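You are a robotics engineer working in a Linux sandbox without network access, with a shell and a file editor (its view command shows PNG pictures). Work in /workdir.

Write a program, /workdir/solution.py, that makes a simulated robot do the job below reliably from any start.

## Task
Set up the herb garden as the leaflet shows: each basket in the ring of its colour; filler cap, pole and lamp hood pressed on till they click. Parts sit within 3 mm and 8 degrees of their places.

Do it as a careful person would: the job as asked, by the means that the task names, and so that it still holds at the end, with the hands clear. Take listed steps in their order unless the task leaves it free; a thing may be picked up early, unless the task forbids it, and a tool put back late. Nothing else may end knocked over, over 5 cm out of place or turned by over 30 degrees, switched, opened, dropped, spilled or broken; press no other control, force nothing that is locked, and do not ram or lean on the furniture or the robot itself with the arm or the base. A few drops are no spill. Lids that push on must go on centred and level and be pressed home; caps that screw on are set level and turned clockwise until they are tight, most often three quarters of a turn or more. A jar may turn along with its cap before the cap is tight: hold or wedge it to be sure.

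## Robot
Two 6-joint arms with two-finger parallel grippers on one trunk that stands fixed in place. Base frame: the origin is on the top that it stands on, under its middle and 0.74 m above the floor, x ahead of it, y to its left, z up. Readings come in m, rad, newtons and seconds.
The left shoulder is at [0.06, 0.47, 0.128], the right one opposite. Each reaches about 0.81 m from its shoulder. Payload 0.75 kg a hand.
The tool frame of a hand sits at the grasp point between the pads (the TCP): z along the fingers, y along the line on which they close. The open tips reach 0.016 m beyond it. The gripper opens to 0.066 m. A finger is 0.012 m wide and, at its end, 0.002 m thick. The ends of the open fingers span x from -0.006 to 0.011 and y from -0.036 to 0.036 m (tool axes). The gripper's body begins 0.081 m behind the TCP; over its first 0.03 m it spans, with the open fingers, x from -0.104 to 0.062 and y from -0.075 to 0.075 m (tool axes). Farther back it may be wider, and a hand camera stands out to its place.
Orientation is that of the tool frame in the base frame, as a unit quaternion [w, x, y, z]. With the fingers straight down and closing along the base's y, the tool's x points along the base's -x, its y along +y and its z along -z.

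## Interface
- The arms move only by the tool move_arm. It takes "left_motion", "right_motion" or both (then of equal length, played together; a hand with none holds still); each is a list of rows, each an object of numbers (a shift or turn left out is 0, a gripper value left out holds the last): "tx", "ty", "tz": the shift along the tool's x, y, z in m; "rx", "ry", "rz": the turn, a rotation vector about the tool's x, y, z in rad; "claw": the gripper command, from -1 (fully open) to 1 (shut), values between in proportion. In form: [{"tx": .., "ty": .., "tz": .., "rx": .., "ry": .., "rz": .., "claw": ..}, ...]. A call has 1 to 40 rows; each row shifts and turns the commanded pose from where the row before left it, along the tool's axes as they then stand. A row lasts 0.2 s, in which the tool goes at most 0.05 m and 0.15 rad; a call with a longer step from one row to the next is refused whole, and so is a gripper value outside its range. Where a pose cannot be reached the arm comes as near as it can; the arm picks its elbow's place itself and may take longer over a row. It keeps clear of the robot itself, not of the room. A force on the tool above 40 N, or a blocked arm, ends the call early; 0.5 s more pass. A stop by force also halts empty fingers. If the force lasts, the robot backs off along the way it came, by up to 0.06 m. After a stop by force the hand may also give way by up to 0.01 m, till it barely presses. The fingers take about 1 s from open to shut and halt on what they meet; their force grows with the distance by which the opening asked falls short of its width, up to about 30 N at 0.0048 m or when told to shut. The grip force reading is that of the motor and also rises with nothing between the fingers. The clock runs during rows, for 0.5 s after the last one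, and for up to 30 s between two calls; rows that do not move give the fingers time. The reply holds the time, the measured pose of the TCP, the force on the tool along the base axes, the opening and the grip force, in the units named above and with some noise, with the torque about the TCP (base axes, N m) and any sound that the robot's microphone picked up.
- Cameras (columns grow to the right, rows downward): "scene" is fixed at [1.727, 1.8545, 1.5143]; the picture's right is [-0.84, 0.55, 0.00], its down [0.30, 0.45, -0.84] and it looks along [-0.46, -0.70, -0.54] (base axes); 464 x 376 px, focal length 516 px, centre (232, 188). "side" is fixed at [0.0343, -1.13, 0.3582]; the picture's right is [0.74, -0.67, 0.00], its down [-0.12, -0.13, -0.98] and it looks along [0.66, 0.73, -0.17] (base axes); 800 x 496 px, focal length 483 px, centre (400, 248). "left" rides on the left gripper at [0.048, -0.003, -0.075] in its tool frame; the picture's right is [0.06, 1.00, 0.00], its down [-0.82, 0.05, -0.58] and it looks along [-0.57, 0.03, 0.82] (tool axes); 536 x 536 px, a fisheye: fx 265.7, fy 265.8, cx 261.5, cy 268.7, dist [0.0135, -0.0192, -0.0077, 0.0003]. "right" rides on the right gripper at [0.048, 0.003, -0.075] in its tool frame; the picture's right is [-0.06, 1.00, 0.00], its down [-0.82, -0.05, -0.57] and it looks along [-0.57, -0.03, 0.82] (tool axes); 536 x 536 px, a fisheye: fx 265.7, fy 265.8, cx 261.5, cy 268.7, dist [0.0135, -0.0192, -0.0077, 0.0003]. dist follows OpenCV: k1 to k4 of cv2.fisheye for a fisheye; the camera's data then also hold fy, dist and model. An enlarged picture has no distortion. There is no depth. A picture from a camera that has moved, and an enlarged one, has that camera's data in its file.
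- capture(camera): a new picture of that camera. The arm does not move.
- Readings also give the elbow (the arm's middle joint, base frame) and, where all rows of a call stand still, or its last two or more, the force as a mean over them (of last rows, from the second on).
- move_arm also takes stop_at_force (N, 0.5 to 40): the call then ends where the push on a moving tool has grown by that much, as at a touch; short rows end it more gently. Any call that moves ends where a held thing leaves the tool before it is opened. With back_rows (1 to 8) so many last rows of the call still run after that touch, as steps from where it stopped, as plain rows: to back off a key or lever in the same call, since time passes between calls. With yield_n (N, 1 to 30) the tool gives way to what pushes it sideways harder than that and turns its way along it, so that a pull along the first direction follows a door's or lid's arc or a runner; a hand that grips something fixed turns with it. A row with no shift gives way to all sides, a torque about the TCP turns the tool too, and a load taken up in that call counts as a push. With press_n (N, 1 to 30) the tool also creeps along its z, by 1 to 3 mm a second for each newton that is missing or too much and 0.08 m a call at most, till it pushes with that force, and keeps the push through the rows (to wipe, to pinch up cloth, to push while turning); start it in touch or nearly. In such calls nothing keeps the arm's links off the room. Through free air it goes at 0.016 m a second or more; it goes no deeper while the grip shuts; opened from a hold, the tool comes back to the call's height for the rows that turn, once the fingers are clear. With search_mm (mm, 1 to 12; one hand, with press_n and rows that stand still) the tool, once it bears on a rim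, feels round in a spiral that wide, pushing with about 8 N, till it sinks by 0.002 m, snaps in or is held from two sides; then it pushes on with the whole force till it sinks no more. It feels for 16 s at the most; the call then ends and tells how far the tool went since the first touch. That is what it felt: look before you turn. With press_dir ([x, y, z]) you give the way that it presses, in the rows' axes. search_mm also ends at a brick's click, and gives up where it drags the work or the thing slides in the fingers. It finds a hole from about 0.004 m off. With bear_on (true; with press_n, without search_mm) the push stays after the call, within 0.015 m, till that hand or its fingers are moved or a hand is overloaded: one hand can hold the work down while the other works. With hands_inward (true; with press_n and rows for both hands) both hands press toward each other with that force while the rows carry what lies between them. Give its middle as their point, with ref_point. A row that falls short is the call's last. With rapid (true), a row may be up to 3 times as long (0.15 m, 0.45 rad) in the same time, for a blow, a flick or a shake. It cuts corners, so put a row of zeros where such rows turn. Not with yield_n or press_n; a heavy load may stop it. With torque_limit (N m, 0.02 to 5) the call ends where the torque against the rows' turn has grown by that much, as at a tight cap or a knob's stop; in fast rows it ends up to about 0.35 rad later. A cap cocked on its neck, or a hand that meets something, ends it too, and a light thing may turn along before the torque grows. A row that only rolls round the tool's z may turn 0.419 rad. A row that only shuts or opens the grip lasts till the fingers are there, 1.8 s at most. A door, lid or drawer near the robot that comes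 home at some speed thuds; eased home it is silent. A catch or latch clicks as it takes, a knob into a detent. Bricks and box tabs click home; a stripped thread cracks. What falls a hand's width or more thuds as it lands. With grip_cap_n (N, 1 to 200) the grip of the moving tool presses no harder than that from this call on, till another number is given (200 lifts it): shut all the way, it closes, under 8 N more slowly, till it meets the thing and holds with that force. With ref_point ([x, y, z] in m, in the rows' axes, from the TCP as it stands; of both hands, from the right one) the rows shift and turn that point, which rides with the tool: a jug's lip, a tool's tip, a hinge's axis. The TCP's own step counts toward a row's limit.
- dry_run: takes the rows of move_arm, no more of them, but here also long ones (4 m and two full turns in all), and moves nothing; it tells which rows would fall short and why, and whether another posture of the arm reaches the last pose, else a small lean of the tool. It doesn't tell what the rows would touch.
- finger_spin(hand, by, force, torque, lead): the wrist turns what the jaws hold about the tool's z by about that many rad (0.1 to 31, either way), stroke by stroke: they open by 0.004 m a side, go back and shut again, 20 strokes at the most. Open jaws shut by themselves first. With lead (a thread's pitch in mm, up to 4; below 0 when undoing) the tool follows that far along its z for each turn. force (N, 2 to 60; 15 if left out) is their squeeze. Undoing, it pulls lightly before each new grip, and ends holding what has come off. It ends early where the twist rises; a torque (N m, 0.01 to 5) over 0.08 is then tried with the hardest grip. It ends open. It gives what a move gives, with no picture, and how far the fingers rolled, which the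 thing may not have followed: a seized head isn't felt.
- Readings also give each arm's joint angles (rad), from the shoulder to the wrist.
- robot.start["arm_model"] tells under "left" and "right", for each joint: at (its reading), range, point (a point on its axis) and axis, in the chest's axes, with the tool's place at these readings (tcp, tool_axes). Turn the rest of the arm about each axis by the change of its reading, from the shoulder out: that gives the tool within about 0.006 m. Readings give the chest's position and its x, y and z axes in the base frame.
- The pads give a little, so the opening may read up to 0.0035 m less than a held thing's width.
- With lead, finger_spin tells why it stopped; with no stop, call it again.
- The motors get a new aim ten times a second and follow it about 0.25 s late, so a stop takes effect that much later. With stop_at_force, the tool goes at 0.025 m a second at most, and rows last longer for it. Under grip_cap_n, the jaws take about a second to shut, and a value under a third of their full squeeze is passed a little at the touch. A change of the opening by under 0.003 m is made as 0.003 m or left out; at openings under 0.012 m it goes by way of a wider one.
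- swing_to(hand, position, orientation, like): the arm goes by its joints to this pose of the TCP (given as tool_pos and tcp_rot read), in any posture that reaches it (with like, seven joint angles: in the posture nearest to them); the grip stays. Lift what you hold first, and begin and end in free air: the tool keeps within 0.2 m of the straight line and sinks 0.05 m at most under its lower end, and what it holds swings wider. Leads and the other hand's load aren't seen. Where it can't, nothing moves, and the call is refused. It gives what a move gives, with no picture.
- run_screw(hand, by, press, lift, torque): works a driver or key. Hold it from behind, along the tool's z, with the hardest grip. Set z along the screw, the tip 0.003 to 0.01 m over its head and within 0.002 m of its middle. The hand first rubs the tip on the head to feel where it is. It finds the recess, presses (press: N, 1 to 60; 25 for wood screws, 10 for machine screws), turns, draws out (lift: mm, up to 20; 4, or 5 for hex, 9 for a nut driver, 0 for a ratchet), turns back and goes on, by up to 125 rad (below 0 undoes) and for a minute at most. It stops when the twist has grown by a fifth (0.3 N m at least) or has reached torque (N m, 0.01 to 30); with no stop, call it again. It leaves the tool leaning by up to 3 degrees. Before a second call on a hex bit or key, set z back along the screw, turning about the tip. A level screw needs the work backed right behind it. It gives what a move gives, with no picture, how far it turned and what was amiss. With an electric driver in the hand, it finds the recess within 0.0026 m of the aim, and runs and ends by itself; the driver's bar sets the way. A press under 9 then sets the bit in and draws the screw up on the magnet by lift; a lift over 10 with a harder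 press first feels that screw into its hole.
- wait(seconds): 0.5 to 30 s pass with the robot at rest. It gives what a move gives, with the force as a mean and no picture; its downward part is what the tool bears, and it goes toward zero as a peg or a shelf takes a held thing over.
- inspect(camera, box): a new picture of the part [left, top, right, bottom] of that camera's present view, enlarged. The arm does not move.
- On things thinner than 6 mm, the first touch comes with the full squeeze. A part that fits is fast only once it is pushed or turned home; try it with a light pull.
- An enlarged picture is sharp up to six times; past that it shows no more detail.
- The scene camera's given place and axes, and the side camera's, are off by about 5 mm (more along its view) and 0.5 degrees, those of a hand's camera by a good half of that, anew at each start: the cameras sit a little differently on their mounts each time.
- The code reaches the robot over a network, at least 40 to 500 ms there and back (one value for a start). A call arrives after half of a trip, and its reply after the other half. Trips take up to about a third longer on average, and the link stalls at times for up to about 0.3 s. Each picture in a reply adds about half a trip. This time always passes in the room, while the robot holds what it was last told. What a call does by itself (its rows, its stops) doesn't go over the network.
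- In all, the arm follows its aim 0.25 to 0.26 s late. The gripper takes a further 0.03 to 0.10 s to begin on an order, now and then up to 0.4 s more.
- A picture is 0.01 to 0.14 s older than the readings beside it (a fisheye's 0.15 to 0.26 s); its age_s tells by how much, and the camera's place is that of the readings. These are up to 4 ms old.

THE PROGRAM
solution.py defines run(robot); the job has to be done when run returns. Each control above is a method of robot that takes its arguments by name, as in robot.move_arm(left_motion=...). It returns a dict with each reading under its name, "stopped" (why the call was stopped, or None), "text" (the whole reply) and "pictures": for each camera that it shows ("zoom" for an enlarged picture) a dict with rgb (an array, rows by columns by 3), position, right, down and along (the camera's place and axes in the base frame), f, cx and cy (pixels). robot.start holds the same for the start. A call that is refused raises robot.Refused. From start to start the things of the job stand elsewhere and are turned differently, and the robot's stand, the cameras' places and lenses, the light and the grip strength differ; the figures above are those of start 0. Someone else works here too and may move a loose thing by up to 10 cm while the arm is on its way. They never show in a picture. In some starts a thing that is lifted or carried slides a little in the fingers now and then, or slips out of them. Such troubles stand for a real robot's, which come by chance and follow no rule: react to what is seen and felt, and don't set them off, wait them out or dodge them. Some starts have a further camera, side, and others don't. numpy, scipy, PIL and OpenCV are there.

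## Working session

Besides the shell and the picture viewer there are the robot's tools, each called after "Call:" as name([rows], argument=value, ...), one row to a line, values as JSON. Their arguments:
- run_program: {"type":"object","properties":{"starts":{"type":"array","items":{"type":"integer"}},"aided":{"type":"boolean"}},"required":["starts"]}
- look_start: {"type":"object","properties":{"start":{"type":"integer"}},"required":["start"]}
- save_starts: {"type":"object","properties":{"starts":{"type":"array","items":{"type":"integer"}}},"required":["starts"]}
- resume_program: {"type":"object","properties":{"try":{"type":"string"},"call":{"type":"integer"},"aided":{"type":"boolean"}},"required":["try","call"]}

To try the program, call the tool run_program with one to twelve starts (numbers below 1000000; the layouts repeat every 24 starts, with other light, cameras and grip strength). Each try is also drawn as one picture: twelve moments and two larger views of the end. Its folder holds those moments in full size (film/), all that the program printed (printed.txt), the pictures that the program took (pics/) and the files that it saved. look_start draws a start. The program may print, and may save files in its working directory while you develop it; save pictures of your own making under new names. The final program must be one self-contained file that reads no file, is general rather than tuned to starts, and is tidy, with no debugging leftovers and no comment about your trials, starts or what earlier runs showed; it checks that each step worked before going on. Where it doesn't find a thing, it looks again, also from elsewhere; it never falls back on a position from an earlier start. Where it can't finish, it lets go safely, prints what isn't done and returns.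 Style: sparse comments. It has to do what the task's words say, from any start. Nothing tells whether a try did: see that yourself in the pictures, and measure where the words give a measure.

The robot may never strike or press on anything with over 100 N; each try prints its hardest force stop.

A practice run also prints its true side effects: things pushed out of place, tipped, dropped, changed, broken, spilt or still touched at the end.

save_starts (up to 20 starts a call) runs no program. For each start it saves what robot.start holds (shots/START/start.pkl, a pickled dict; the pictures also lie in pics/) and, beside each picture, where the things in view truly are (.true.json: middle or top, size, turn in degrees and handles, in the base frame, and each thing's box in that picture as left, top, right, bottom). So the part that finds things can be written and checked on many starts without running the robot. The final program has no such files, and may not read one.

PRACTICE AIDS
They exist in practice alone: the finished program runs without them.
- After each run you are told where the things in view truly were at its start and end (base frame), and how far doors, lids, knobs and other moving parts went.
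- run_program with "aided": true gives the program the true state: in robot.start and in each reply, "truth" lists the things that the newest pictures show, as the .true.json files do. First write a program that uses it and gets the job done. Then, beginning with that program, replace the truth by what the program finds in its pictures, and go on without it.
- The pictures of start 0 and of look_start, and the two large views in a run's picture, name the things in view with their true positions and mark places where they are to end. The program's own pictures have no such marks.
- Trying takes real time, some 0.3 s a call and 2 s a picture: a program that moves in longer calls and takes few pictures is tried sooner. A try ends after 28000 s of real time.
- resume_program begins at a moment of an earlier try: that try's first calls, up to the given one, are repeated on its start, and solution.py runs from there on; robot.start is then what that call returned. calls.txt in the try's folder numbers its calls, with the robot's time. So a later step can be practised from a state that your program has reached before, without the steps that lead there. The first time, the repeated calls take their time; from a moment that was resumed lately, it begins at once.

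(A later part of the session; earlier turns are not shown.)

```bash
cd /workdir && cat src/p1_geom.py src/p2_vision.py
```

```text
"""Sets up the herb garden: pump, deck, baskets, cones, domes, filler cap, pole, hood.

The hand cameras do all the finding. Parts are located by fitting their outlines,
and the same fits calibrate both arms. Poses are 4x4 matrices, in metres.
"""
import contextlib
import copy
import itertools

import cv2
import numpy as np
from scipy.spatial.transform import Rotation

PI = np.pi
EX, EY, EZ = np.eye(3)


# ---------------------------------------------------------------- poses

def turn(axis, angle):
    angle = np.asarray(angle, float)
    i, j = (axis + 1) % 3, (axis + 2) % 3
    T = np.zeros(angle.shape + (4, 4)) + np.eye(4)
    T[..., i, i] = T[..., j, j] = np.cos(angle)
    T[..., j, i] = np.sin(angle)
    T[..., i, j] = -np.sin(angle)
    return T


def shift(*p):
    p = np.asarray(p if len(p) == 3 else p[0], float)
    T = np.zeros(p.shape[:-1] + (4, 4)) + np.eye(4)
    T[..., :3, 3] = p
    return T


def flat(x, y, z, yaw=0.0):
    return shift(x, y, z) @ turn(2, yaw)


def twist(v):
    v = np.asarray(v, float)
    T = shift(v[..., :3])
    T[..., :3, :3] = Rotation.from_rotvec(v[..., 3:].reshape(-1, 3).copy()).as_matrix().reshape(T.shape[:-2] + (3, 3))
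    return T


def untwist(T):
    w = Rotation.from_matrix(T[..., :3, :3].reshape(-1, 3, 3)).as_rotvec()
    return np.concatenate([T[..., :3, 3], w.reshape(T.shape[:-2] + (3,))], -1)


def blend(A, B, f):
    return A @ twist(f * untwist(inv(A) @ B))


inv = np.linalg.inv
norm = np.linalg.norm


def apply(T, P):
    return np.asarray(P, float) @ np.swapaxes(T[..., :3, :3], -1, -2) + (T[..., None, :3, 3] if T.ndim > 2 else T[:3, 3])


def unit(v):
    return v / (norm(v, axis=-1, keepdims=True) + 1e-12)


def wrap(a):
    return (a + PI) % (2 * PI) - PI


def yaw_of(T):
    return np.arctan2(T[..., 1, 0] - T[..., 0, 1], T[..., 0, 0] + T[..., 1, 1])


def lean_of(T):
    return np.arccos(np.clip(T[..., 2, 2], -1, 1))


def levelled(T, z=None):
    return flat(T[0, 3], T[1, 3], T[2, 3] if z is None else z, yaw_of(T))


def upright(T):
    return lean_of(T) < 0.1


def raised(T, dz):
    return shift(np.multiply.outer(dz, EZ)) @ T


def grid(*axes):
    return np.stack(np.meshgrid(*axes, indexing="ij"), -1).reshape(-1, len(axes))


def pointing(heading, tilt=0.0):
    """Fingers down, their tips swung out by tilt toward the heading."""
    return turn(2, heading) @ turn(1, PI - tilt)


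# ---------------------------------------------------------------- arm geometry

UPPER, FORE, HAND, CRANK = 0.3059, 0.3, 0.1998, 0.196
SIDE = {"left": -1, "right": 1}
SHOULDER = {"left": np.array([0.06, 0.47, 0.128]), "right": np.array([0.06, -0.47, 0.128])}
LOWEST = np.array([-3.0, -1.75, 0.30, -2.9, 0.15, -2.95])
HIGHEST = np.array([3.0, 1.19, 3.0, 2.9, 2.15, 2.95])


def forward(side, q):
    s = SIDE[side]
    a, b, c, d, e, f = np.moveaxis(q, -1, 0)
    return (shift(SHOULDER[side]) @ turn(2, s * a) @ turn(1, b + CRANK) @ shift(0, 0, UPPER) @ turn(1, c - CRANK)
            @ shift(0, 0, FORE) @ turn(2, s * d) @ turn(1, e) @ turn(2, s * f) @ shift(0, 0, HAND))


def wrist_of(side, T):
    return T[..., :3, 3] - HAND * T[..., :3, 2] - SHOULDER[side]


def backward(side, T):
    """Joint angles for a tool pose; out of reach, the arm is stretched toward it."""
    s = SIDE[side]
    x, y, z = np.moveaxis(wrist_of(side, T), -1, 0)
    d = np.clip(np.sqrt(x * x + y * y + z * z), 0.1, UPPER + FORE - 1e-6)
    heading, slope = np.arctan2(y, x), np.arctan2(np.hypot(x, y), z)
    b = slope - np.arccos((UPPER ** 2 + d * d - FORE ** 2) / (2 * UPPER * d)) - CRANK
    c = slope + np.arccos((FORE ** 2 + d * d - UPPER ** 2) / (2 * FORE * d)) - b
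    M = inv(turn(2, heading) @ turn(1, b + c)) @ T
    return np.stack([s * heading, b, c, s * np.arctan2(M[..., 1, 2], M[..., 0, 2]),
                     np.arccos(np.clip(M[..., 2, 2], -1, 1)), s * np.arctan2(M[..., 2, 1], -M[..., 2, 0])], -1)


def elbow_of(side, q):
    upper = turn(2, SIDE[side] * q[..., 0]) @ turn(1, q[..., 1] + CRANK)
    return SHOULDER[side] + UPPER * upper[..., :3, 2]


def levers(q):
    """Horizontal spans of the upper arm, the forearm and the hand."""
    b, c, d, e = (q[..., i] for i in (1, 2, 3, 4))
    hand = np.sin(b + c) * np.cos(e) + np.cos(b + c) * np.sin(e) * np.cos(d)
    return UPPER * np.sin(b + CRANK), FORE * np.sin(b + c), HAND * hand


# ---------------------------------------------------------------- edge fitting

ANY = ZERO = np.zeros(3)
BRIGHT = np.ones(3) / 3
WHITE = np.array([-0.3, 0.2, 0.9])


def edges(points, along, outward, tint):
    """Edge samples: place, direction, outer side and the colour weights that are higher inside."""
    return np.stack([np.broadcast_to(a, np.shape(points)) for a in (points, along, outward, tint)], 1).astype(float)


def line(a, b, outward, tint, n, trim=0.06):
    a, b = np.array(a, float), np.array(b, float)
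    return edges(a + np.linspace(trim, 1 - trim, n)[:, None] * (b - a), unit(b - a), outward, tint)


def circle(centre, radius, tint, n, out=1):
    a = 2 * PI * (np.arange(n) + 0.5) / n
    d = np.stack([np.cos(a), np.sin(a), 0 * a], 1)
    return edges(centre + radius * d, np.cross(EZ, d), out * d, tint)


def frame(centre, half_x, half_y, tint, n, out=1):
    sides = [(s * EX * half_x, EY * half_y) for s in (-1, 1)] + [(s * EY * half_y, EX * half_x) for s in (-1, 1)]
    return np.concatenate([line(centre + c - u, centre + c + u, out * unit(c), tint, n, 0.15) for c, u in sides])


def lathe(*profile, n=40):
    a = 2 * PI * np.arange(n) / n
    return np.concatenate([np.stack([r * np.cos(a), r * np.sin(a), z + 0 * a], 1) for r, z in profile])


def block(half_x, y0, y1, z0, z1, corner=0.0, bevel=0.0):
    """A box with rounded upright corners and rounded top and bottom edges."""
    arc = np.linspace(0, PI / 2, 5)
    return np.unique([(sx * (half_x - corner + (corner - bevel * (1 - np.cos(b))) * np.cos(a)),
                       y + sy * (-corner + (corner - bevel * (1 - np.cos(b))) * np.sin(a)),
                       z - sz * bevel * (1 - np.sin(b)))
                      for sx in (-1, 1) for sy, y in ((-1, y0), (1, y1)) for sz, z in ((-1, z0), (1, z1))
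                      for a in arc for b in arc], axis=0)


FACETS = np.concatenate([lathe((1, 0), n=16), unit(lathe((1, 1), (1, -1), n=8)), [EZ, -EZ]])


def hull(solid):
    """A convex solid as its extent along each facet direction."""
    return (solid @ FACETS.T).max(0)


def rim(solid, eye):
    """The corners of a convex solid's outline from the eye, and the outward normals between them."""
    d = unit(solid - eye)
    axis = unit(d.min(0) + d.max(0))
    u = unit(np.cross(axis, EX if abs(axis[0]) < 0.8 else EY))
    xy = np.stack([d @ u, d @ np.cross(axis, u)], 1) / np.maximum(d @ axis, 0.05)[:, None]
    a = solid[cv2.convexHull(xy.astype(np.float32), returnPoints=False)[:, 0]]
    n = unit(np.cross(np.roll(a, -1, 0) - a, a - eye))
    return a, n * -np.sign((n @ d.mean(0)).sum())


def outline(solids, eye, tint, n):
    """The outer contour of several convex solids."""
    rims = [rim(s, eye) for s in solids]
    spans = [norm(unit(np.roll(a, -1, 0) - eye) - unit(a - eye), axis=1) for a, _ in rims]
    step = sum(s.sum() for s in spans) / n
    out = []
    for k, ((a, normal), span) in enumerate(zip(rims, spans)):
        at, ends = np.arange(step / 2, span.sum(), step), np.cumsum(span)
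        i = np.minimum(np.searchsorted(ends, at), len(a) - 1)
        along = (np.roll(a, -1, 0) - a)[i]
        points = a[i] + along * (1 - (ends[i] - at) / span[i])[:, None]
        free = np.ones(len(at), bool)
        for _, other in rims[:k] + rims[k + 1:]:
            free &= (unit(points - eye) @ other.T).max(-1) > 0.004
        out.append(edges(points, unit(along), normal[i], tint)[free])
    return np.concatenate(out)


class Shot:
    """A picture of a hand camera. Points are given in the camera's frame."""

    def __init__(self, picture):
        self.rgb = picture["rgb"].astype(np.float32)
        axes = np.array([picture["right"], picture["down"], picture["along"]]).T
        self.read = shift(picture["position"])
        self.read[:3, :3] = Rotation.from_matrix(axes).as_matrix()
        self.dist = picture.get("dist")
        self.focal = np.array([picture["f"], picture.get("fy", picture["f"])])
        self.centre = np.array([picture["cx"], picture["cy"]])
        self.depth = self.border = np.pad(np.full(np.array(self.rgb.shape[:2]) - 10, 9.0), 5)
        self.blockers = []

    def bare(self):
        shot = copy.copy(self)
        shot.depth, shot.blockers = self.border, []
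        return shot

    def greyness(self):
        """The same shot, bright where it is pale and without colour."""
        shot = copy.copy(self)
        shot.rgb = np.repeat(0.6 * self.rgb.mean(-1, keepdims=True) - 1.4 * np.ptp(self.rgb, axis=-1, keepdims=True), 3, -1)
        return shot

    def behind(self, solids):
        """The same shot, with what lies behind these convex solids blanked."""
        shot = copy.copy(self)
        shot.depth = self.depth.copy()
        for solid in solids:
            if unit(solid)[:, 2].min() > 0.05:
                a = rim(solid, ZERO)[0]
                ring = a[:, None] + np.arange(0, 1, 0.2)[:, None] * (np.roll(a, -1, 0) - a)[:, None]
                ring = [self.pixels(ring.reshape(-1, 3)).astype(np.int32)]
                mask = cv2.polylines(cv2.fillPoly(np.zeros(self.depth.shape, np.uint8), ring, 1), ring, True, 1, 4)
                np.minimum(shot.depth, norm(solid, axis=1).min(), out=shot.depth, where=mask > 0)
        return shot

    def pixels(self, P):
        if self.dist is None:
            return self.centre + self.focal * P[..., :2] / np.maximum(P[..., 2:], 1e-3)
        r = np.hypot(P[..., 0], P[..., 1]) + 1e-12
        t = np.arctan2(r, P[..., 2])
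        bend = np.polyval(np.r_[self.dist[::-1], 1], np.minimum(t * t, 1.5))
        return self.centre + self.focal * P[..., :2] * (t * bend / r)[..., None]

    def sample(self, uv):
        grid = (uv.reshape(-1, uv.shape[-2], 2) - 0.5).astype(np.float32)
        parts = [cv2.remap(self.rgb, grid[i:i + 30000], None, cv2.INTER_LINEAR) for i in range(0, len(grid), 30000)]
        return np.concatenate(parts).reshape(uv.shape[:-1] + (3,))

    def shows(self, P, uv=None):
        u, v = np.moveaxis(np.clip(self.pixels(P) if uv is None else uv, 0, np.array(self.depth.shape[::-1]) - 1), -1, 0)
        distance = norm(P, axis=-1)
        return (distance < self.depth[v.astype(int), u.astype(int)]) & (P[..., 2] > 0.49 * distance)

    def unblocked(self, P):
        free = self.shows(P)
        end = 1 - 0.004 / norm(P, axis=1)
        for M, extent in self.blockers:
            a, b = FACETS @ M[:3, 3] - extent - 0.001, apply(M, P) @ FACETS.T - extent - 0.001
            t = a / (a - b + 1e-12)
            enter = np.where(a > 0, np.where(b > 0, 2, t), 0).max(1)
            leave = np.where((a <= 0) & (b > 0), t, 1).min(1)
            free &= enter >= np.minimum(leave, end)
        return free

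    def normals(self, T, e):
        P = apply(T, e[:, 0])
        uv = self.pixels(P)
        along = unit(self.pixels(apply(T, e[:, 0] + 1e-4 * e[:, 1])) - uv)
        normal = along[..., ::-1] * [1, -1]
        outward = self.pixels(apply(T, e[:, 0] + 1e-4 * e[:, 2])) - uv
        return uv, along, normal * np.where((normal * outward).sum(-1, keepdims=True) < 0, -1, 1)

    def measure(self, T, e, span, faint=4.0):
        """For each edge sample the strongest edge within span pixels across it."""
        uv, along, normal = self.normals(T, e)
        k = np.arange(-span - 2, span + 2.1, 0.5)
        at = uv[:, None] + k[:, None] * normal[:, None]
        s = sum(self.sample(at + a * along[:, None]) for a in (-1.5, -0.5, 0.5, 1.5)) / 4
        g = contrast((s[:, :-4] + s[:, 1:-3] - s[:, 3:-1] - s[:, 4:]) / 2, e[:, None, 3])
        k = k[3:-3]
        peak = (g[:, 1:-1] >= g[:, :-2]) & (g[:, 1:-1] > g[:, 2:]) & (g[:, 1:-1] > faint)
        i = np.argmax(np.sqrt(np.abs(g[:, 1:-1])) * peak * np.exp(-0.6 * (k / span) ** 2), 1)
        rows = np.arange(len(e))
        a, b, c = g[rows, i], g[rows, i + 1], g[rows, i + 2]
        off = k[i] + 0.25 * np.clip((a - c) / np.minimum(a - 2 * b + c, -1e-6), -1, 1)
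        return uv + off[:, None] * normal, normal, peak[rows, i]


def contrast(step, tint):
    return np.where(tint.any(-1), (step * tint).sum(-1), norm(step, axis=-1) / 1.7)


class Fit:
    """Fits a model's edges to a shot, from a guess with the given covariance, in the model's frame."""

    def __init__(self, shot, model, guess, cov, spans=(5, 3, 2), start=None):
        self.T = guess if start is None else start
        self.support = self.share = 0.0
        self.cov, firm = cov, inv(cov)
        nudges = twist(np.vstack([np.zeros(6), 1e-5 * np.eye(6)]))
        for span in spans:
            e = model(inv(self.T)[:3, 3])
            whole, e = len(e), e[shot.unblocked(apply(self.T, e[:, 0]))]
            if len(e) < 8:
                self.support = self.share = 0.0
                return
            found, normal, ok = shot.measure(self.T, e, span)
            for _ in range(4):
                r = ((shot.pixels(apply(self.T @ nudges, e[:, 0])) - found) * normal).sum(-1)
                r, J = r[0], (r[1:] - r[0]).T / 1e-5
                w = ok / (1 + (r / (0.3 * span)) ** 2) ** 2 / (0.5 * span) ** 2
                self.H, self.g = J.T @ (J * w[:, None]), J.T @ (w * r)
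                step = -np.linalg.solve(self.H + firm, self.g - firm @ untwist(inv(self.T) @ guess))
                self.T, self.g = self.T @ twist(step), self.g + self.H @ step
            self.share = len(e) / whole
            slack = np.maximum(1.0, 0.0005 * shot.focal[0] / norm(apply(self.T, e[:, 0]), axis=1))
            self.support = np.mean(ok & (np.abs(r + J @ step) < slack))
            self.cov = inv(self.H + firm)


def scan(shot, model, poses, gap):
    """How well the model's edges show at each of many nearby poses."""
    e = model(inv(poses[len(poses) // 2])[:3, 3])
    inner, outer = (apply(poses, e[:, 0] + s * gap * unit(e[:, 2])) for s in (-1, 1))
    uv = shot.pixels(inner)
    g = contrast(shot.sample(uv) - shot.sample(shot.pixels(outer)), e[:, 3])
    seen = shot.shows(inner, uv)
    return (np.maximum(np.tanh(g / 25), -0.5) * seen).sum(1) / (0.6 * seen.sum(1) + 0.4 * len(e))


DRAWS = 1.3 * np.random.default_rng(0).standard_normal((600, 6)) * (np.arange(600) != 300)[:, None]


def settle(shot, shape, guess, cov):
    """Fits a shape whose pose may be off the guess by the given covariance."""
    draws = DRAWS @ np.linalg.cholesky(cov).T
    points = shape.rough(inv(guess)[:3, 3])[::4, 0]
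    doubt = np.sqrt(apply(twist(draws[:40]), points).var(0).sum(-1).mean() / 3)
    scale = shot.focal[0] / norm(apply(guess, points), axis=1).mean()
    plain = Fit(shot, shape.edges, guess, cov, (5, 4, 3, 2))
    if plain.support > 0.88:
        return plain
    T, coarse = guess, shot.greyness() if shape.milky else shot
    for part in (1, 0.3):
        if part * doubt * scale > 1.5:
            score = scan(coarse, shape.rough, T @ twist(part * draws), np.clip(0.7 * part * doubt, 0.0015, 0.008))
            T = T @ twist(part * np.average(draws, 0, np.exp(60 * (score - score.max()))))
    wide = Fit(shot, shape.edges, guess, cov, [s for s in (14, 10, 7, 5, 4, 3, 2) if s <= max(5, doubt * scale)], T)
    return wide if wide.support > plain.support + 0.02 else plain


def search(shot, camera, shape, centre, half, stance):
    """Likely poses of a shape that rests in this stance within a rectangle, best first."""
    coarse = shot.greyness() if shape.milky else shot
    standing = abs(stance[2, 2]) > 0.99
    size = shape.size if standing else max(shape.size, shape.height / 2)
    turns = shape.turns if standing else 1
    step = np.clip(size / 6, 0.003, 0.008) if standing else 0.004
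    yaws = np.arange(0, 2 * PI / turns, min(0.4, 2 * step / size)) if turns else [0]
    cells = grid(*[step * np.arange(-5, 6)] * 2, [0])
    found = []
    for tile in grid(*[11 * step * (np.arange(n) - (n - 1) / 2) for n in np.ceil(2 * np.array(half) / (11 * step))]):
        at = cells + np.r_[centre[:2] + tile, 0]
        P = apply(inv(camera), at + apply(stance, shape.core))
        if not (shot.shows(P) & shape.coloured(shot.sample(shot.pixels(P)[None])[0])).any():
            continue
        for yaw in yaws:
            poses = shift(at) @ turn(2, yaw if turns else np.arctan2(*(at - camera[:3, 3])[:, 1::-1].T)) @ stance
            score = scan(coarse, shape.rough, inv(camera) @ poses, 0.8 * step)
            found.append((score.max(), poses[score.argmax()]))
    best = []
    for score, T in sorted(found, key=lambda f: -f[0]):
        if score > 0.3 and len(best) < 10 and all(shape.apart(T, other) > 3 * step for other in best):
            best.append(T)
    return best


def spread(*sigmas):
    return np.diag(np.square(sigmas))


def carried(cov, T):
    """A pose covariance of frame A, seen in frame B = A @ T."""
    R, p = T[:3, :3], T[:3, 3]
    M = np.block([[R.T, R.T @ np.cross(np.eye(3), p).T], [np.zeros((3, 3)), R.T]])
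    return M @ cov @ M.T


# ---------------------------------------------------------------- calibration

SHOT_NOISE = spread(*[0.0003] * 3, *[0.0015] * 3)


class Survey:
    """Finds each arm's joint offsets, bending and camera mount from sightings of things at rest."""

    PER_ARM = [0.035, 0.02, 0.02, 0.07, 0.05, 0.05] + [0.0025] * 3 + [0.007] * 3 + [0.015] * 3 + [0.0015] * 3 + [0.003] * 2

    def __init__(self, mounts):
        self.mounts = mounts
        self.sigma = np.array(self.PER_ARM * 2)
        self.x = np.zeros(len(self.sigma))
        self.cov = np.diag(self.sigma ** 2)
        self.marks, self.sightings = [], []

    def own(self, side, x=None):
        n = len(self.PER_ARM)
        start = n * (side == "right")
        return (self.x if x is None else x)[..., start:start + n]

    def offsets(self, side, q, x=None):
        a = self.own(side, x)
        upper, fore, hand = levers(q)
        load = np.stack([0 * fore, upper + fore - 0.45, fore - 0.28, 0 * fore, hand, 0 * fore], -1)
        return a[..., :6] + a[..., [12, 12, 13, 13, 14, 14]] * load

    def footing(self, side, x=None):
        a = self.own(side, x)
        return shift(SHOULDER[side] + a[..., 15:18]) @ turn(0, a[..., 18]) @ turn(1, a[..., 19]) @ shift(-SHOULDER[side])

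    def tool(self, side, q, x=None):
        return self.footing(side, x) @ forward(side, q + self.offsets(side, q, x))

    def mount(self, side, x=None):
        return self.mounts[side] @ twist(self.own(side, x)[..., 6:12])

    def camera(self, shot):
        return self.tool(shot.side, shot.q) @ self.mount(shot.side)

    def joints(self, side, T):
        q = backward(side, inv(self.footing(side)) @ T)
        return q - self.offsets(side, q - self.offsets(side, q))

    def add_mark(self, T, reach=0.05, yaw=0.3):
        self.marks.append((len(self.x), T))
        self.sigma = np.r_[self.sigma, reach, reach, yaw]
        self.x = np.r_[self.x, 0, 0, 0]
        self.cov = np.pad(self.cov, (0, 3))
        self.cov[-3:, -3:] = spread(reach, reach, yaw)
        return len(self.marks) - 1

    def mark(self, mark, x=None):
        i, T = self.marks[mark]
        a = (self.x if x is None else x)[..., i:i + 3]
        return T @ shift(a * [1, 1, 0]) @ turn(2, a[..., 2])

    def view(self, side, q, mark, x):
        """A mark's pose in the camera's frame; mark None is the tool itself."""
        seen = np.eye(4) if mark is None else inv(self.tool(side, q, x)) @ self.mark(mark, x)
        return inv(self.mount(side, x)) @ seen

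    def linear(self, side, q, mark, T=None):
        used = self.own(side, np.arange(len(self.x)))
        if mark is not None:
            used = np.r_[used, self.marks[mark][0] + np.arange(3)]
        x = np.tile(self.x, (len(used) + 1, 1))
        x[1 + np.arange(len(used)), used] += 1e-6
        views = self.view(side, q, mark, x)
        r = untwist(inv(views[0] if T is None else T) @ views)
        return views[0], r[0], (r[1:] - r[0]).T / 1e-6, used

    def expect(self, shot, mark):
        T, _, J, used = self.linear(shot.side, shot.q, mark)
        return T, J @ self.cov[np.ix_(used, used)] @ J.T + carried(SHOT_NOISE, T)

    def add(self, shot, mark, fit):
        noise = carried(SHOT_NOISE, fit.T) * (0.05 if mark is None else 1)
        soften = inv(np.eye(6) + fit.H @ noise)
        self.sightings.append((shot.side, shot.q, mark, fit.T, soften @ fit.H, soften @ fit.g))
        for _ in range(3 if len(self.sightings) < 16 else 1):
            H, g = np.diag(self.sigma ** -2), self.x / self.sigma ** 2
            for side, q, seen, T, firm, pull in self.sightings:
                _, r, J, used = self.linear(side, q, seen, T)
                H[np.ix_(used, used)] += J.T @ firm @ J
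                g[used] += J.T @ (firm @ r + pull)
            self.cov = inv(H)
            self.x = self.x - self.cov @ g
```

```bash
cd /workdir && cat src/p3_models.py src/p4_arm.py
```

```text
# ---------------------------------------------------------------- the parts

TRAY = 0.004
HUES = {"green": (-0.6, 1, -0.4), "yellow": (0.5, 0.5, -1), "red": (1, -0.5, -0.5),
        "purple": (0.45, -1, 0.55), "blue": (-1, 0, 1)}
PAINTS = {"green": (25, 70, 30), "yellow": (130, 100, 14), "red": (135, 35, 27),
          "purple": (85, 48, 108), "blue": (17, 52, 96)}
RINGS = {"green": (-0.09, -0.0283, 0), "yellow": (0, -0.0283, 0), "red": (0.09, -0.0283, 0),
         "purple": (-0.045, 0.0298, 0), "blue": (0.045, 0.0298, 0)}
FILLER = np.array([0.11, 0.034, 0])
SOCKET = np.array([0, 0.077, 0.075])
PINCH = np.array([0.003, 0, 0.008])
TIP = np.array([0.003, 0, 0.016])
TILTS = [*range(0, 55, 5), 65, 80, 90, 105, 125, 135, -15, -30, -40, -50, -65, -90, -125, -135]


def pinches(point, width, headings, tilts):
    """Tool poses that pinch a point of a part, each with the width between the fingers."""
    return [(shift(point) @ pointing(*np.radians([heading, tilt])) @ shift(-PINCH), width)
            for tilt in tilts for heading in headings]


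class Shape:
    """A kind of part.

    contours: convex solids whose outline shows, each group with its tint and number of samples
    details: further edges; brinks: edges that show only where they hide a drop
    shade: the height under which edges are of no use
    turns: the symmetry, 0 if round; rest: its height when it stands loose
    falls: the axis and the angle by which it may lie toppled
    """

    def __init__(self, contours, grips, squeeze, paint=None, details=(), brinks=(), bulk=None, shade=-1.0,
                 turns=0, rest=TRAY, falls=(), milky=False):
        self.contours, self.details, self.brinks, self.shade = contours, list(details), brinks, shade
        self.grips, self.widths = (np.array(a) for a in zip(*grips))
        self.squeeze, self.paint, self.turns, self.milky = squeeze, paint, turns, milky
        self.spins = turn(2, np.linspace(0, 2 * PI, turns or 24, endpoint=False))
        self.solids = bulk or [solid for solids, _, _ in contours for solid in solids]
        self.hulls = [hull(solid) for solid in self.solids]
        corners = np.concatenate(self.solids)
        self.size, self.height = norm(corners[:, :2], axis=1).max(), corners[:, 2].max()
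        self.core = (self.solids[0].min(0) + self.solids[0].max(0)) / 2
        self.cloud = np.concatenate([cloud(solid) for solid in self.solids])
        self.stances = [shift(0, 0, rest)]
        for axis, angle in falls:
            T = turn(axis, np.radians(angle)) @ shift(0, 0, -self.height / 2)
            self.stances.append(raised(T, TRAY / 2 - apply(T, corners)[:, 2].min()))

    def edges(self, eye):
        near = [e[((eye - e[:, 0]) * e[:, 2]).sum(1) < 0] for e in self.brinks]
        e = np.concatenate([outline(solids, eye, tint, n) for solids, tint, n in self.contours] + self.details + near)
        return e[e[:, 0, 2] > self.shade]

    def rough(self, eye):
        if not self.contours:
            e = self.edges(eye)
            return e[::len(e) // 56]
        e = np.concatenate([outline(solids, eye, BRIGHT if self.milky else tint, 80 // len(self.contours))
                            for solids, tint, _ in self.contours])
        return e[e[:, 0, 2] > self.shade]

    def twisted(self, M):
        return abs(wrap(self.turns * yaw_of(M))) / max(self.turns, 1)

    def apart(self, A, B):
        """How far the part moves from pose A to pose B, apart from its symmetry."""
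        M = inv(A) @ B
        return max(norm(M[:3, 3]), norm(apply(M, self.height * EZ) - self.height * EZ), self.twisted(M) * self.size)

    def doubt(self, pose, across, up=0.0005, lean=0.01):
        """The covariance of a part that rests about at this pose."""
        size = self.size if upright(pose) else max(self.size, self.height / 2)
        yaw = min(0.15, across / size) if self.turns or not upright(pose) else 1e-4
        return carried(spread(across, across, up, lean, lean, yaw), shift(-apply(pose, self.height / 2 * EZ)) @ pose)

    def coloured(self, rgb):
        if self.paint is None:
            return np.ones(rgb.shape[:-1], bool)
        seen, paint = (rgb + 1).sum(-1), np.array(self.paint)
        off = norm((rgb + 1) / seen[..., None] - paint / paint.sum(), axis=-1)
        return (off < 0.05 + 0.2 * np.ptp(paint) / paint.sum()) & (0.35 * paint.sum() < seen) & (seen < 2.4 * paint.sum())

    def painted(self, shot, T):
        """Whether the picture has the part's colour at this pose."""
        P = apply(T, self.core + 0.6 * (self.solids[0] - self.core))
        P = P[shot.shows(P)]
        return self.paint is None or len(P) > 0 and self.coloured(np.median(shot.sample(shot.pixels(P)[None])[0], 0))


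def cloud(solid):
    """Points that fill a solid well enough to check its way."""
    low, high = solid.min(0), solid.max(0)
    points = grid(*[np.linspace(a, b, int((b - a) / 0.025) + 2) for a, b in zip(low, high)])
    points = np.concatenate([points[(points @ FACETS.T < hull(solid) + 0.002).all(1)], solid[(solid @ FACETS.T).argmax(0)]])
    return np.unique(points.round(3), axis=0)


def tank_shape():
    socket = block(0.0165, 0.0645, 0.0895, 0, 0.075)
    walls = [block(0.135, y - 0.002, y + 0.002, 0, 0.075) for y in (-0.0605, 0.0605)]
    ends = [block(0.002, -0.0625, 0.0625, 0, 0.075) + x * EX for x in (-0.133, 0.133)]
    grips = pinches((0, 0.079, 0.066), 0.033, (90, 270), (0, 15))
    for x, y in grid([-0.1, -0.05, 0.05, 0.1], [-0.061, 0.061]).tolist() + [(0, -0.061)]:
        grips += pinches((x, y, 0.062), 0.003, (0, 180), (0, 15))
    for x in (-0.1335, 0.1335):
        grips += pinches((x, 0, 0.062), 0.003, (90, 270), (0, 15))
    return Shape([([block(0.135, -0.0625, 0.0625, 0, 0.075, 0.007), socket], WHITE, 220)], grips, 40,
                 details=[frame(SOCKET, 0.0125, 0.0085, -BRIGHT, 4)],
                 brinks=[frame(0.075 * EZ, 0.1318, 0.0593, BRIGHT, 20, -1)],
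                 bulk=walls + ends + [socket, block(0.0265, -0.0205, 0.0205, 0, 0.012)], shade=0.025, turns=1, rest=0)


def deck_shape():
    details = [circle(FILLER, 0.0097, ANY, 12)]
    for colour, at in RINGS.items():
        details += [circle(at, 0.0291, HUES[colour], 36), circle(at, 0.0153, HUES[colour], 18, -1)]
    return Shape([], pinches((0, 0.02, 0.0115), 0.006, (90, 270), range(-20, 53, 4)), 40, details=details,
                 bulk=[block(0.135, -0.0625, 0.0625, -0.004, 0), block(0.003, 0.012, 0.048, 0, 0.016)],
                 turns=1, rest=TRAY + 0.012)


def hood_shape():
    slits = [line((s * 0.035, y + t * 0.001, 0.014), (s * 0.085, y + t * 0.001, 0.014), t * EY, -BRIGHT, 3, 0.15)
             for s in (-1, 1) for y in -0.07 + 0.008 * np.arange(-2, 3) for t in (-1, 1)]
    solids = [block(0.1095, -0.1065, -0.0335, 0, 0.014, 0.004, 0.003), block(0.0145, -0.0115, 0.0115, 0, 0.03),
              block(0.006, -0.095, -0.0115, 0.002, 0.028)]
    return Shape([(solids, WHITE, 200)], pinches((0, -0.055, 0.0245), 0.012, [270], range(-20, 45, 5)), 40,
                 details=slits, shade=0.005, turns=1)


def pole_shape():
    tenon = np.concatenate([block(0.008, -0.005, 0.005, 0.137, 0.159), block(0.006, -0.003, 0.003, 0.159, 0.162)])
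    grips = pinches((0, 0, 0.127), 0.022, [90], TILTS) + pinches((0, 0, 0.127), 0.014, [0], TILTS)
    return Shape([([block(0.011, -0.007, 0.007, 0, 0.137), tenon], ANY, 140)], grips, 40,
                 brinks=[frame(0.137 * EZ, 0.011, 0.007, ANY, 10, -1)], turns=2, falls=[(0, 90), (1, 90)])


def pump_shape():
    solids = [block(0.022, -0.016, 0.016, 0, 0.03, 0.0025, 0.0025), lathe((0.004, 0.03), (0.004, 0.042), n=12)]
    grips = pinches((0, 0, 0.0245), 0.032, [0], TILTS) + pinches((0, 0, 0.0245), 0.044, [90], TILTS)
    return Shape([(solids, -BRIGHT, 100)], grips, 25, (45, 44, 43), turns=2, falls=[(0, 90), (1, 90)])


def socket_shape():
    details = [frame(ZERO, 0.0125, 0.0085, -BRIGHT, 8), frame(ZERO, 0.0165, 0.0125, BRIGHT, 8)]
    return Shape([], pinches(ZERO, 0.033, [90], [0]), 0, details=details,
                 bulk=[block(0.0165, -0.0125, 0.0125, -0.075, 0)], turns=2)


def round_shape(profiles, tint, height, width, squeeze, paint, falls, **more):
    return Shape([([lathe(*profile) for profile in profiles], tint, 100)], pinches((0, 0, height), width, [0], TILTS),
                 squeeze, paint, falls=[(1, angle) for angle in falls], **more)


TANK, DECK, HOOD = tank_shape(), deck_shape(), hood_shape()
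POLE, PUMP, MOUTH = pole_shape(), pump_shape(), socket_shape()
BASKETS = {colour: round_shape([[(0.02, 0.034), (0.02, 0.044)], [(0.0104, 0), (0.015, 0.034)]], HUES[colour],
                               0.043, 0.039, 12, PAINTS[colour], (74, 180), shade=0.014,
                               details=[circle((0, 0, 0.044), 0.014, HUES[colour], 30, -1)]) for colour in HUES}
CONE = round_shape([[(0.007, 0), (0.0105, 0.034), (0.0105, 0.05)]], -BRIGHT, 0.044, 0.021, 6, (56, 42, 33), (86, 180),
                   shade=0.014)
DOME = round_shape([[(0.023, 0), (0.023, 0.0245), (0.0145, 0.034)]], ANY, 0.017, 0.046, 9, (142, 146, 138), (180, 90),
                   milky=True)
CAP = round_shape([[(0.014, 0.008), (0.014, 0.02), (0.012, 0.022)], [(0.009, 0), (0.009, 0.008)]], WHITE, 0.018, 0.028, 20,
                  (190, 185, 176), (180, 90, 58), shade=0.007)


def finger_edges(gap):
    e = []
    for s in (-1, 1):
        y = s * gap / 2
        e += [line((-0.0015, y, 0.0154), (-0.0124, y, -0.05), (-1, -s, 0), -BRIGHT, 24, 0.03),
              line((-0.0015, y, 0.0154), (0.0083, y, 0.0154), (0, -s, 1), -BRIGHT, 10, 0.15),
              line((0.0083, y + s * 0.0018, 0.0154), (0.0174, y + s * 0.0105, -0.02), (1, s, 0), -BRIGHT, 20, 0.05)]
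    return np.concatenate(e)


def finger_solids(gap):
    blade = [(-0.0015, 0, 0.0154), (0.0083, 0, 0.0154), (0.0083, 0.002, 0.0154), (-0.0015, 0.002, 0.0154),
             (-0.014, 0, -0.06), (-0.014, 0.02, -0.06), (0.025, 0, -0.05), (0.025, 0.019, -0.05)]
    knuckle = [(x, y, z) for x, z in ((0.023, -0.04), (0.031, -0.048), (0.031, -0.06), (-0.005, -0.075))
               for y in (0, 0.024)]
    return [(np.array(p) + [0, gap / 2, 0]) * [1, s, 1] for s in (-1, 1) for p in (blade, knuckle)]


def finger_balls(gap):
    """Balls (x, y, z, radius) that cover the fingers."""
    up, across, out, side = grid(np.linspace(0, 1, 9) ** 1.3, np.linspace(0, 1, 4), [0, 1], [-1, 1]).T
    x = (1 - across) * (-0.004 - 0.012 * up) + across * (0.009 + 0.021 * up)
    return np.c_[x, side * (gap / 2 + out * (0.003 + 0.02 * up)), 0.016 - 0.074 * up, 0.002 * up]


BODY = np.concatenate([
    grid([-0.01, 0.01], np.linspace(-0.063, 0.063, 8), [-0.088], [0.018]),
    grid([-0.015, 0.015], np.linspace(-0.045, 0.045, 5), [-0.068], [0.016]),
    grid([0.035, 0.053], [-0.008, 0.008], [-0.084, -0.105], [0.016]),
    grid([-0.04, -0.067, -0.094], [-0.016, 0.016], [-0.11, -0.13], [0.022]),
    grid([0], [0], [-0.125, -0.16, -0.2], [0.045])])


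# ---------------------------------------------------------------- moving an arm

OPEN, HOVER, REACH = 0.066, 0.045, 0.592
FRICTION = np.array([4.7, 11.5, 10.0, 4.0, 3.3, 6.0]) / 1000


def sag(q):
    upper, fore, hand = levers(q)
    outer = fore + 0.4 * hand
    return np.array([0, 0.047 * upper + 0.035 * outer, 0.031 * outer, 0, 0.035 * hand, 0])


def within_limits(q):
    return ((q > LOWEST + 0.08) & (q < HIGHEST - 0.08)).all(-1)


def within_reach(side, T):
    w = wrist_of(side, T)
    span = np.sqrt(max(REACH ** 2 - w[2] ** 2, 0.01))
    return shift(*(w[:2] * min(0, span / norm(w[:2]) - 1)), 0) @ T


def opening(width):
    return min(OPEN, max(width + 0.015, 0.024))


def eased(n):
    return (1 - np.cos(PI * np.arange(1, n + 1) / n)) / 2


def row_of(step):
    return dict(zip(("tx", "ty", "tz", "rx", "ry", "rz"), map(float, step)))


class Setback(Exception):
    """Something did not work out, and is worth another try."""


class Stuck(Exception):
    """The job cannot be finished."""


class Arm:
    """Moves the true tool pose. The command leads each soft joint by its sag and its friction."""

    def __init__(self, robot, side, survey):
        self.robot, self.side, self.survey = robot, side, survey
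        self.aim = None
        self.bias, self.way, self.friction = np.zeros(6), np.zeros(6), FRICTION
        self.clicks = 0
        self.load = self.hold = self.home = None
        self.width = 0.0
        self.hear(robot.start)

    def hear(self, reply):
        q = np.array(reply[self.side + "_joint angles"])[[0, 1, 3, 4, 5, 6]]
        P = forward(self.side, q + np.vstack([np.zeros(6), 1e-6 * np.eye(6)]))[:, :3, 3]
        J = (P[1:] - P[0]).T / 1e-6
        self.q = q + J.T @ np.linalg.solve(J @ J.T + 0.04 * np.eye(3), reply[self.side + "_tool_pos"] - P[0])
        self.gap = reply[self.side + "_finger_gap"]
        self.clicks += any(sound in reply["text"].lower() for sound in ("click", "snap"))
        self.stopped = reply.get("stopped")

    @property
    def pose(self):
        return self.survey.tool(self.side, self.q)

    def joints(self, T):
        return self.survey.joints(self.side, T)

    def send(self, rows, **options):
        self.hear(self.robot.move_arm(**{self.side + "_motion": rows}, **options))
        if self.stopped:
            self.aim = None

    def sync(self):
        """Gives an absolute command, so that the rows start from a known pose."""
        q = self.q - sag(self.q) - self.bias
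        T = forward(self.side, q)
        x, y, z, w = Rotation.from_matrix(T[:3, :3]).as_quat().tolist()
        with contextlib.suppress(self.robot.Refused):
            self.hear(self.robot.swing_to(hand=self.side, position=T[:3, 3].tolist(), orientation=[w, x, y, z],
                                          like=np.insert(q, 2, 0).tolist()))
        self.aim, self.way = T, np.zeros(6)

    def follow(self, path, gap=None, free=True, **options):
        """Leads the joints through a list of readings, a row for each."""
        if self.aim is None:
            self.sync()
        start, q, aim, command = self.q, self.q, self.aim, backward(self.side, self.aim)
        rows = []
        for goal in path:
            moves = np.abs(goal - q) > 0.0007
            self.way = np.where(moves, np.sign(goal - q), self.way)
            q = np.where(moves, goal, q)
            command = np.where(moves, q - sag(q) - self.bias + self.friction * self.way, command)
            end = forward(self.side, command)
            step = untwist(inv(aim) @ end)
            for left in range(int(max(norm(step[:3]) / 0.049, norm(step[3:]) / 0.148)) + 1, 0, -1):
                step = untwist(inv(aim) @ end) / left
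                rows.append(row_of(step))
                aim = aim @ twist(step)
        if gap is not None:
            rows[0]["claw"] = float(1 - 2 * gap / OPEN)
        self.aim = aim
        for i in range(0, len(rows), 40):
            self.send(rows[i:i + 40], **options)
            if self.stopped:
                raise Setback(f"the {self.side} arm was stopped: {self.stopped}")
        if free:
            miss = (np.abs(q - start) > 0.002) * np.clip(self.q - q, -0.01, 0.01)
            self.bias += 0.15 * miss
            self.friction = np.clip(self.friction - 0.15 * miss * self.way, 0.2 * FRICTION, 2 * FRICTION)

    def glide(self, T, speed=0.12, **options):
        """A straight line."""
        start = self.pose
        d = untwist(inv(start) @ T)
        n = int(max(norm(d[:3]) / speed, norm(d[3:]) / 0.4) / 0.2) + 2
        self.follow(self.joints(start @ twist(eased(n)[:, None] * d)), **options)

    def sweep(self, goal, **options):
        """Joint by joint to these readings, through free air."""
        path = forward(self.side, np.linspace(self.q, goal, 9))
        d = untwist(inv(path[:-1]) @ path[1:])
        n = int(max(norm(d[:, :3], axis=1).sum() / 0.03, norm(d[:, 3:], axis=1).sum() / 0.095)) + 2
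        self.follow(self.q + eased(n)[:, None] * (goal - self.q), **options)

    def trim(self, T, point, tolerance=0.0005):
        """Brings a point of the tool over its place at T. The last bit is left to the wrist, which sticks least."""
        def miss(poses):
            return np.c_[(T - poses)[:, :2] @ np.r_[point, 1], 0.03 * wrap(yaw_of(T @ inv(poses)))]

        for attempt in range(5):
            q = self.q + np.vstack([np.zeros(6), 1e-4 * np.eye(6)[3:]])
            m = miss(self.survey.tool(self.side, q))
            dbg("   trim", m[0] * 1e3)  #D
            if norm(m[0]) < tolerance:
                return
            if attempt < 2 and norm(m[0, :2]) > 0.004:
                self.glide(raised(T, max(0.0, self.pose[2, 3] - T[2, 3] - 0.002)))
            else:
                step = np.linalg.solve((m[0] - m[1:]).T / 1e-4, m[0])
                self.follow([self.q + np.r_[0, 0, 0, np.clip(step, -0.04, 0.04)]] * 2)

    def sink(self, depth):
        self.glide(raised(self.pose, -depth), 0.04, free=False)

    def rise(self, height=HOVER):
        self.glide(within_reach(self.side, raised(self.pose, height)), 0.08)

    def grip(self, gap, **options):
        self.send([{"claw": float(1 - 2 * gap / OPEN)}], **options)

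    def push(self, force):
        """Presses along the fingers with this force, and eases off again."""
        self.send([{"tz": 0.0}] * 15, press_n=force)
        dbg("  pushed", force, self.pose[:3, 3], self.robot.last[self.side + "_contact_force"])  #D
        self.aim = None

    def rest(self, seconds=0.5):
        self.hear(self.robot.wait(seconds=seconds))

    def look(self):
        self.rest()
        shot = Shot(self.robot.capture(camera=self.side)["pictures"][self.side])
        shot.side, shot.q, shot.gap = self.side, self.q, self.gap
        return shot.behind([apply(inv(self.survey.mount(self.side)), solid) for solid in finger_solids(self.gap)])


def mount_of(start, side):
    w, x, y, z = start[side + "_tcp_rot"]
    tool = shift(start[side + "_tool_pos"])
    tool[:3, :3] = Rotation.from_quat([x, y, z, w]).as_matrix()
    return inv(tool) @ Shot(start["pictures"][side]).read
```

```bash
cd /workdir && cat src/p5_scene.py
```

```text
# ---------------------------------------------------------------- what stands where

LEAFLET = [hull(block(0.02, -0.12, 0.3, 0, 0.28 - 0.06 * k) + (0.12 + 0.0375 * k) * EX) for k in range(5)]
PARKED = {"right": (0.36, -0.48, 0.24, 0, 5), "left": (0.36, 0.46, 0.26, 0, 5)}


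def posture(x, y, z, heading, tilt):
    return shift(x, y, z) @ pointing(*np.radians([heading, tilt]))


class Thing:
    """A part; it rides with its base, which is an arm, another thing or None."""

    def __init__(self, name, shape, local, base=None):
        self.name, self.shape, self.local, self.base = name, shape, local, base
        self.mark, self.lost = None, False

    @property
    def pose(self):
        return self.local if self.base is None else self.base.pose @ self.local

    @property
    def steady(self):
        """The pose, levelled if the part stands upright; a toppled round part has its y axis level."""
        T = self.pose
        if upright(T):
            middle = shift(0, 0, self.shape.height / 2)
            return levelled(T @ middle) @ inv(middle)
        return T if self.shape.turns else T @ turn(2, np.arctan2(T[2, 1], T[2, 0]))

    @property
    def centre(self):
        return apply(self.pose, self.shape.core)

    def put(self, pose, base):
        self.base, self.local = base, pose if base is None else inv(base.pose) @ pose

    def move(self, pose):
        """Takes along whatever the thing is built on."""
        if isinstance(self.base, Thing):
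            self.base.move(pose @ inv(self.local))
        else:
            self.put(pose, self.base)


class Scene:
    """Keeps track of the things by sight, and takes the arms past them."""

    def __init__(self, robot):
        self.survey = Survey({side: mount_of(robot.start, side) for side in SIDE})
        self.arms = {side: Arm(robot, side, self.survey) for side in SIDE}
        self.things = []

    def fit(self, shot, shape, pose, cov, itself=None):
        camera = self.survey.camera(shot)
        guess = inv(camera) @ pose
        shot.blockers = []
        for thing in self.things:
            M = inv(thing.pose) @ camera
            way = apply(M, np.linspace(0, 1, 12)[:, None] * guess[:3, 3])
            near = norm(way[:, :2], axis=1).min() < shape.size + thing.shape.size + shape.height
            if near and thing is not itself and not thing.lost:
                shot.blockers += [(M, extent) for extent in thing.shape.hulls]
        fit = settle(shot, shape, guess, cov)
        fit.pose = camera @ fit.T
        fit.good = fit.support > 0.6 and fit.share > 0.12
        if itself: dbg("  fit", itself.name, fit.support, fit.share, (untwist(inv(pose) @ fit.pose) * 1e3).round(1)); keep(shot, fit, itself)  #D
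        return fit

    def vacant(self, point):
        return not any((FACETS @ apply(inv(thing.pose), point) < extent + 0.002).all()
                       for thing in self.things if not thing.lost for extent in thing.shape.hulls)

    def agree(self, shots, shape, pose, cov):
        """Fits a part to one shot after the other; gives how well they agree on it, and its pose."""
        supports = []
        for shot in shots:
            fit = self.fit(shot, shape, pose, cov)
            if not supports and not (fit.good and fit.share > 0.4 and shape.painted(shot, fit.T)):
                return 0.0, pose
            if fit.share > 0.4:
                supports.append(fit.support)
            if fit.good:
                pose, cov = fit.pose, 0.1 * cov + 4 * fit.cov
        if not self.vacant(apply(pose, shape.core)):
            return 0.0, pose
        return np.mean(sorted(supports)[-3:]) - 0.1 * (len(supports) < 2), pose

    def discover(self, shots, shape, centre, half, stance, lean=0.01):
        """The places at which the shots agree on such a part, as scores and poses, best first."""
        found = []
        for shot in shots:
            for T in search(shot, self.survey.camera(shot), shape, centre, half, stance):
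                if not any(score > 0.7 and shape.apart(T, other) < 0.008 for score, other in found):
                    order = [shot] + [other for other in shots if other is not shot]
                    found.append(self.agree(order, shape, T, shape.doubt(T, 0.003, 0.003, lean)))
        best = []
        for score, T in sorted(found, key=lambda f: -f[0]):
            if score > 0.66 and all(norm(apply(T, shape.core) - apply(other, shape.core)) > 1.5 * shape.size for _, other in best):
                dbg("  found", score, T[:3, 3], np.degrees(yaw_of(T)), lean_of(T))  #D
                best.append((score, T))
        return best

    def landmark(self, shot, name, shape, centre, half):
        """Finds a large part with a camera that may not be calibrated yet."""
        poses = search(shot, self.survey.camera(shot), shape, centre, half, shape.stances[0])[:4]
        fits = [self.fit(shot, shape, T, spread(0.008, 0.008, 0.015, 0.06, 0.06, 0.08)) for T in poses]
        fit = max(fits, key=lambda f: f.support * min(f.share, 0.7), default=None)
        dbg("  landmark", name, [(round(float(f.support), 2), round(f.share, 2)) for f in fits])  #D
        if fit and fit.support > 0.68 and fit.share > 0.55:
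            thing = Thing(name, shape, levelled(fit.pose, shape.stances[0][2, 3]))
            thing.mark = self.survey.add_mark(thing.pose)
            self.survey.add(shot, thing.mark, fit)
            return thing

    def learn(self, shot, thing):
        """Calibrates by a thing that has kept its place since it got its mark."""
        T, cov = self.survey.expect(shot, thing.mark)
        fit = self.fit(shot, thing.shape, self.survey.camera(shot) @ T, cov, thing)
        off = untwist(inv(T) @ fit.T)
        dbg("  learn", off @ inv(cov + fit.cov) @ off)  #D
        if fit.support > 0.65 and fit.share > 0.3 and off @ inv(cov + fit.cov) @ off < 80:
            self.survey.add(shot, thing.mark, fit)
        thing.move(self.survey.mark(thing.mark))

    def learn_fingers(self, shot):
        shot = shot.bare()
        T, cov = self.survey.expect(shot, None)
        poses = T @ shift(grid(*[np.linspace(-0.006, 0.006, 13)] * 3))
        e = finger_edges(shot.gap)
        fit = Fit(shot, lambda eye: e, T, cov, (6, 4, 3, 2), poses[scan(shot, lambda eye: e, poses, 0.001).argmax()])
        dbg("  fingers", fit.support)  #D
        if fit.support > 0.7:
            self.survey.add(shot, None, fit)

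    def room(self, arm, poses, gap, touch=(), laden=False):
        """For each tool pose the least distance from the arm to anything; the fingers may touch what is listed."""
        q = arm.joints(poses)
        fingers = finger_balls(gap)
        balls = np.concatenate([fingers, BODY])
        if laden:
            balls = np.concatenate([balls, np.pad(apply(arm.load.local, arm.load.shape.cloud), ((0, 0), (0, 1)))])
        wrist, elbow = apply(poses, [-HAND * EZ]), elbow_of(arm.side, q)[:, None]
        along = np.linspace(0, 1, 7)[:, None]
        P = np.concatenate([apply(poses, balls[:, :3]), wrist + along * (elbow - wrist),
                            elbow + along * (SHOULDER[arm.side] - elbow)], 1)
        radius = np.broadcast_to(np.r_[balls[:, 3], np.full(14, 0.045)], P.shape[:2])
        room = P[..., 2] - radius - TRAY
        room[:, :len(fingers)] += 0.012 * bool(touch)
        others = [(thing.pose, thing.shape.hulls, thing in touch) for thing in self.things
                  if thing is not arm.load and not thing.lost]
        for pose, hulls, spared in others + [(np.eye(4), LEAFLET, False)]:
            bounds = np.max(hulls, 0)
            low, high = -bounds[[8, 12, -1]], bounds[[0, 4, -2]]
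            near = P[..., 2] - radius < pose[2, 3] + norm(np.maximum(high, -low) * pose[2, :3], 1) + 0.03
            near[:, :len(fingers)] &= not spared
            L = apply(inv(pose), P[near])
            close = np.maximum(low - L, L - high).max(1) < radius[near] + 0.03
            near[near] = close
            if close.any():
                along_facets = L[close] @ FACETS.T
                distance = np.min([(along_facets - extent).max(1) for extent in hulls], 0)
                room[near] = np.minimum(room[near], distance - radius[near])
        return np.minimum(room.min(1), 0.03)

    def comfort(self, arm, poses, gap, touch, rise):
        """Rates tool poses that are to be reached from above; well under zero they are of no use."""
        q, reach = arm.joints(poses), norm(wrist_of(arm.side, raised(poses, 0.5 * rise)), axis=1)
        tilt = PI - lean_of(poses)
        score = np.full(len(poses), -1.0)
        fine = (reach < REACH) & (tilt < 0.98) & within_limits(q)
        if fine.any():
            room = np.min([self.room(arm, raised(poses[fine], f * rise), gap, touch) for f in (0, 0.3, 1)], 0)
            awkward = 12 * np.maximum(reach - 0.565, 0) + 0.2 * tilt + 0.05 * np.abs(q[:, 5]) + 4 * np.abs(poses[:, 2, 1])
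            score[fine] = np.minimum(room, 0.012) * np.exp(-np.sign(room) * awkward[fine])
        return score

    def vantages(self, arm, point, distance, swings=(0,), tilts=(15,)):
        """Free tool poses from which the hand's camera sees the point; swings turn them off the arm's own heading."""
        aim = self.survey.mount(arm.side)[:3, 3] + distance * unit(np.array([-0.22, 0, 1]))
        heading = np.arctan2(*(point - SHOULDER[arm.side])[1::-1])
        found = []
        for swing in swings:
            wished = [raised(shift(point) @ pointing(heading + swing, np.radians(tilt)) @ shift(-aim), rise)
                      for rise in (0, 0.03, 0.06, 0.1) for tilt in tilts]
            poses = np.array([within_reach(arm.side, T) for T in wished])
            fine = within_limits(arm.joints(poses)) & (self.room(arm, poses, OPEN) > 0.02)
            cost = norm((poses - wished)[:, :3, 3], axis=1) + 0.04 * np.arange(len(poses)) / len(tilts)
            if fine.any():
                found.append(poses[np.argmin(np.where(fine, cost, 9))])
        return found

    def travel(self, arm, goal, gap=None):
        """Takes the tool to a pose, over whatever is in the way."""
        start, width = arm.pose, max(arm.gap, gap or 0)
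        best = None
        for rises in sorted(itertools.product((0, 0.04, 0.09, 0.15), repeat=2), key=sum):
            stops = [raised(T, rise) for T, rise in zip((start, goal), rises) if rise] + [goal]
            stops = np.array([arm.q] + [arm.joints(within_reach(arm.side, T)) for T in stops])
            q = np.concatenate([np.linspace(a, b, int(np.abs(b - a).max() / 0.05) + 3) for a, b in zip(stops, stops[1:])])
            poses = self.survey.tool(arm.side, q)
            room = self.room(arm, poses, width, laden=arm.load is not None)
            gone = np.r_[0, np.cumsum(norm(np.diff(poses[:, :3, 3], axis=0), axis=1))]
            wanted = np.minimum(0.025, np.minimum(room[0] + 0.4 * gone, room[-1] + 0.4 * (gone[-1] - gone)))
            lack = (wanted - room).max() + 3 * max(0, (np.minimum(wanted, 0.004) - room).max())
            if best is None or lack < best[0] - 0.002:
                best = lack, stops, rises
            if lack < 0.003:
                break
        dbg("  travel", goal[:3, 3], best[0], best[2])  #D
        for k, stop in enumerate(best[1][1:]):
            arm.sweep(stop, gap=gap if k == len(best[1]) - 2 else None)

    def view(self, arm, pose):
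        self.travel(arm, pose, OPEN)
        return arm.look()

    def park(self, arm):
        if norm((arm.pose - posture(*PARKED[arm.side]))[:3, 3]) > 0.04:
            self.travel(arm, posture(*PARKED[arm.side]), OPEN)

    def make_way(self, arm):
        for other in self.arms.values():
            if other is not arm and not other.load:
                self.park(other)
```

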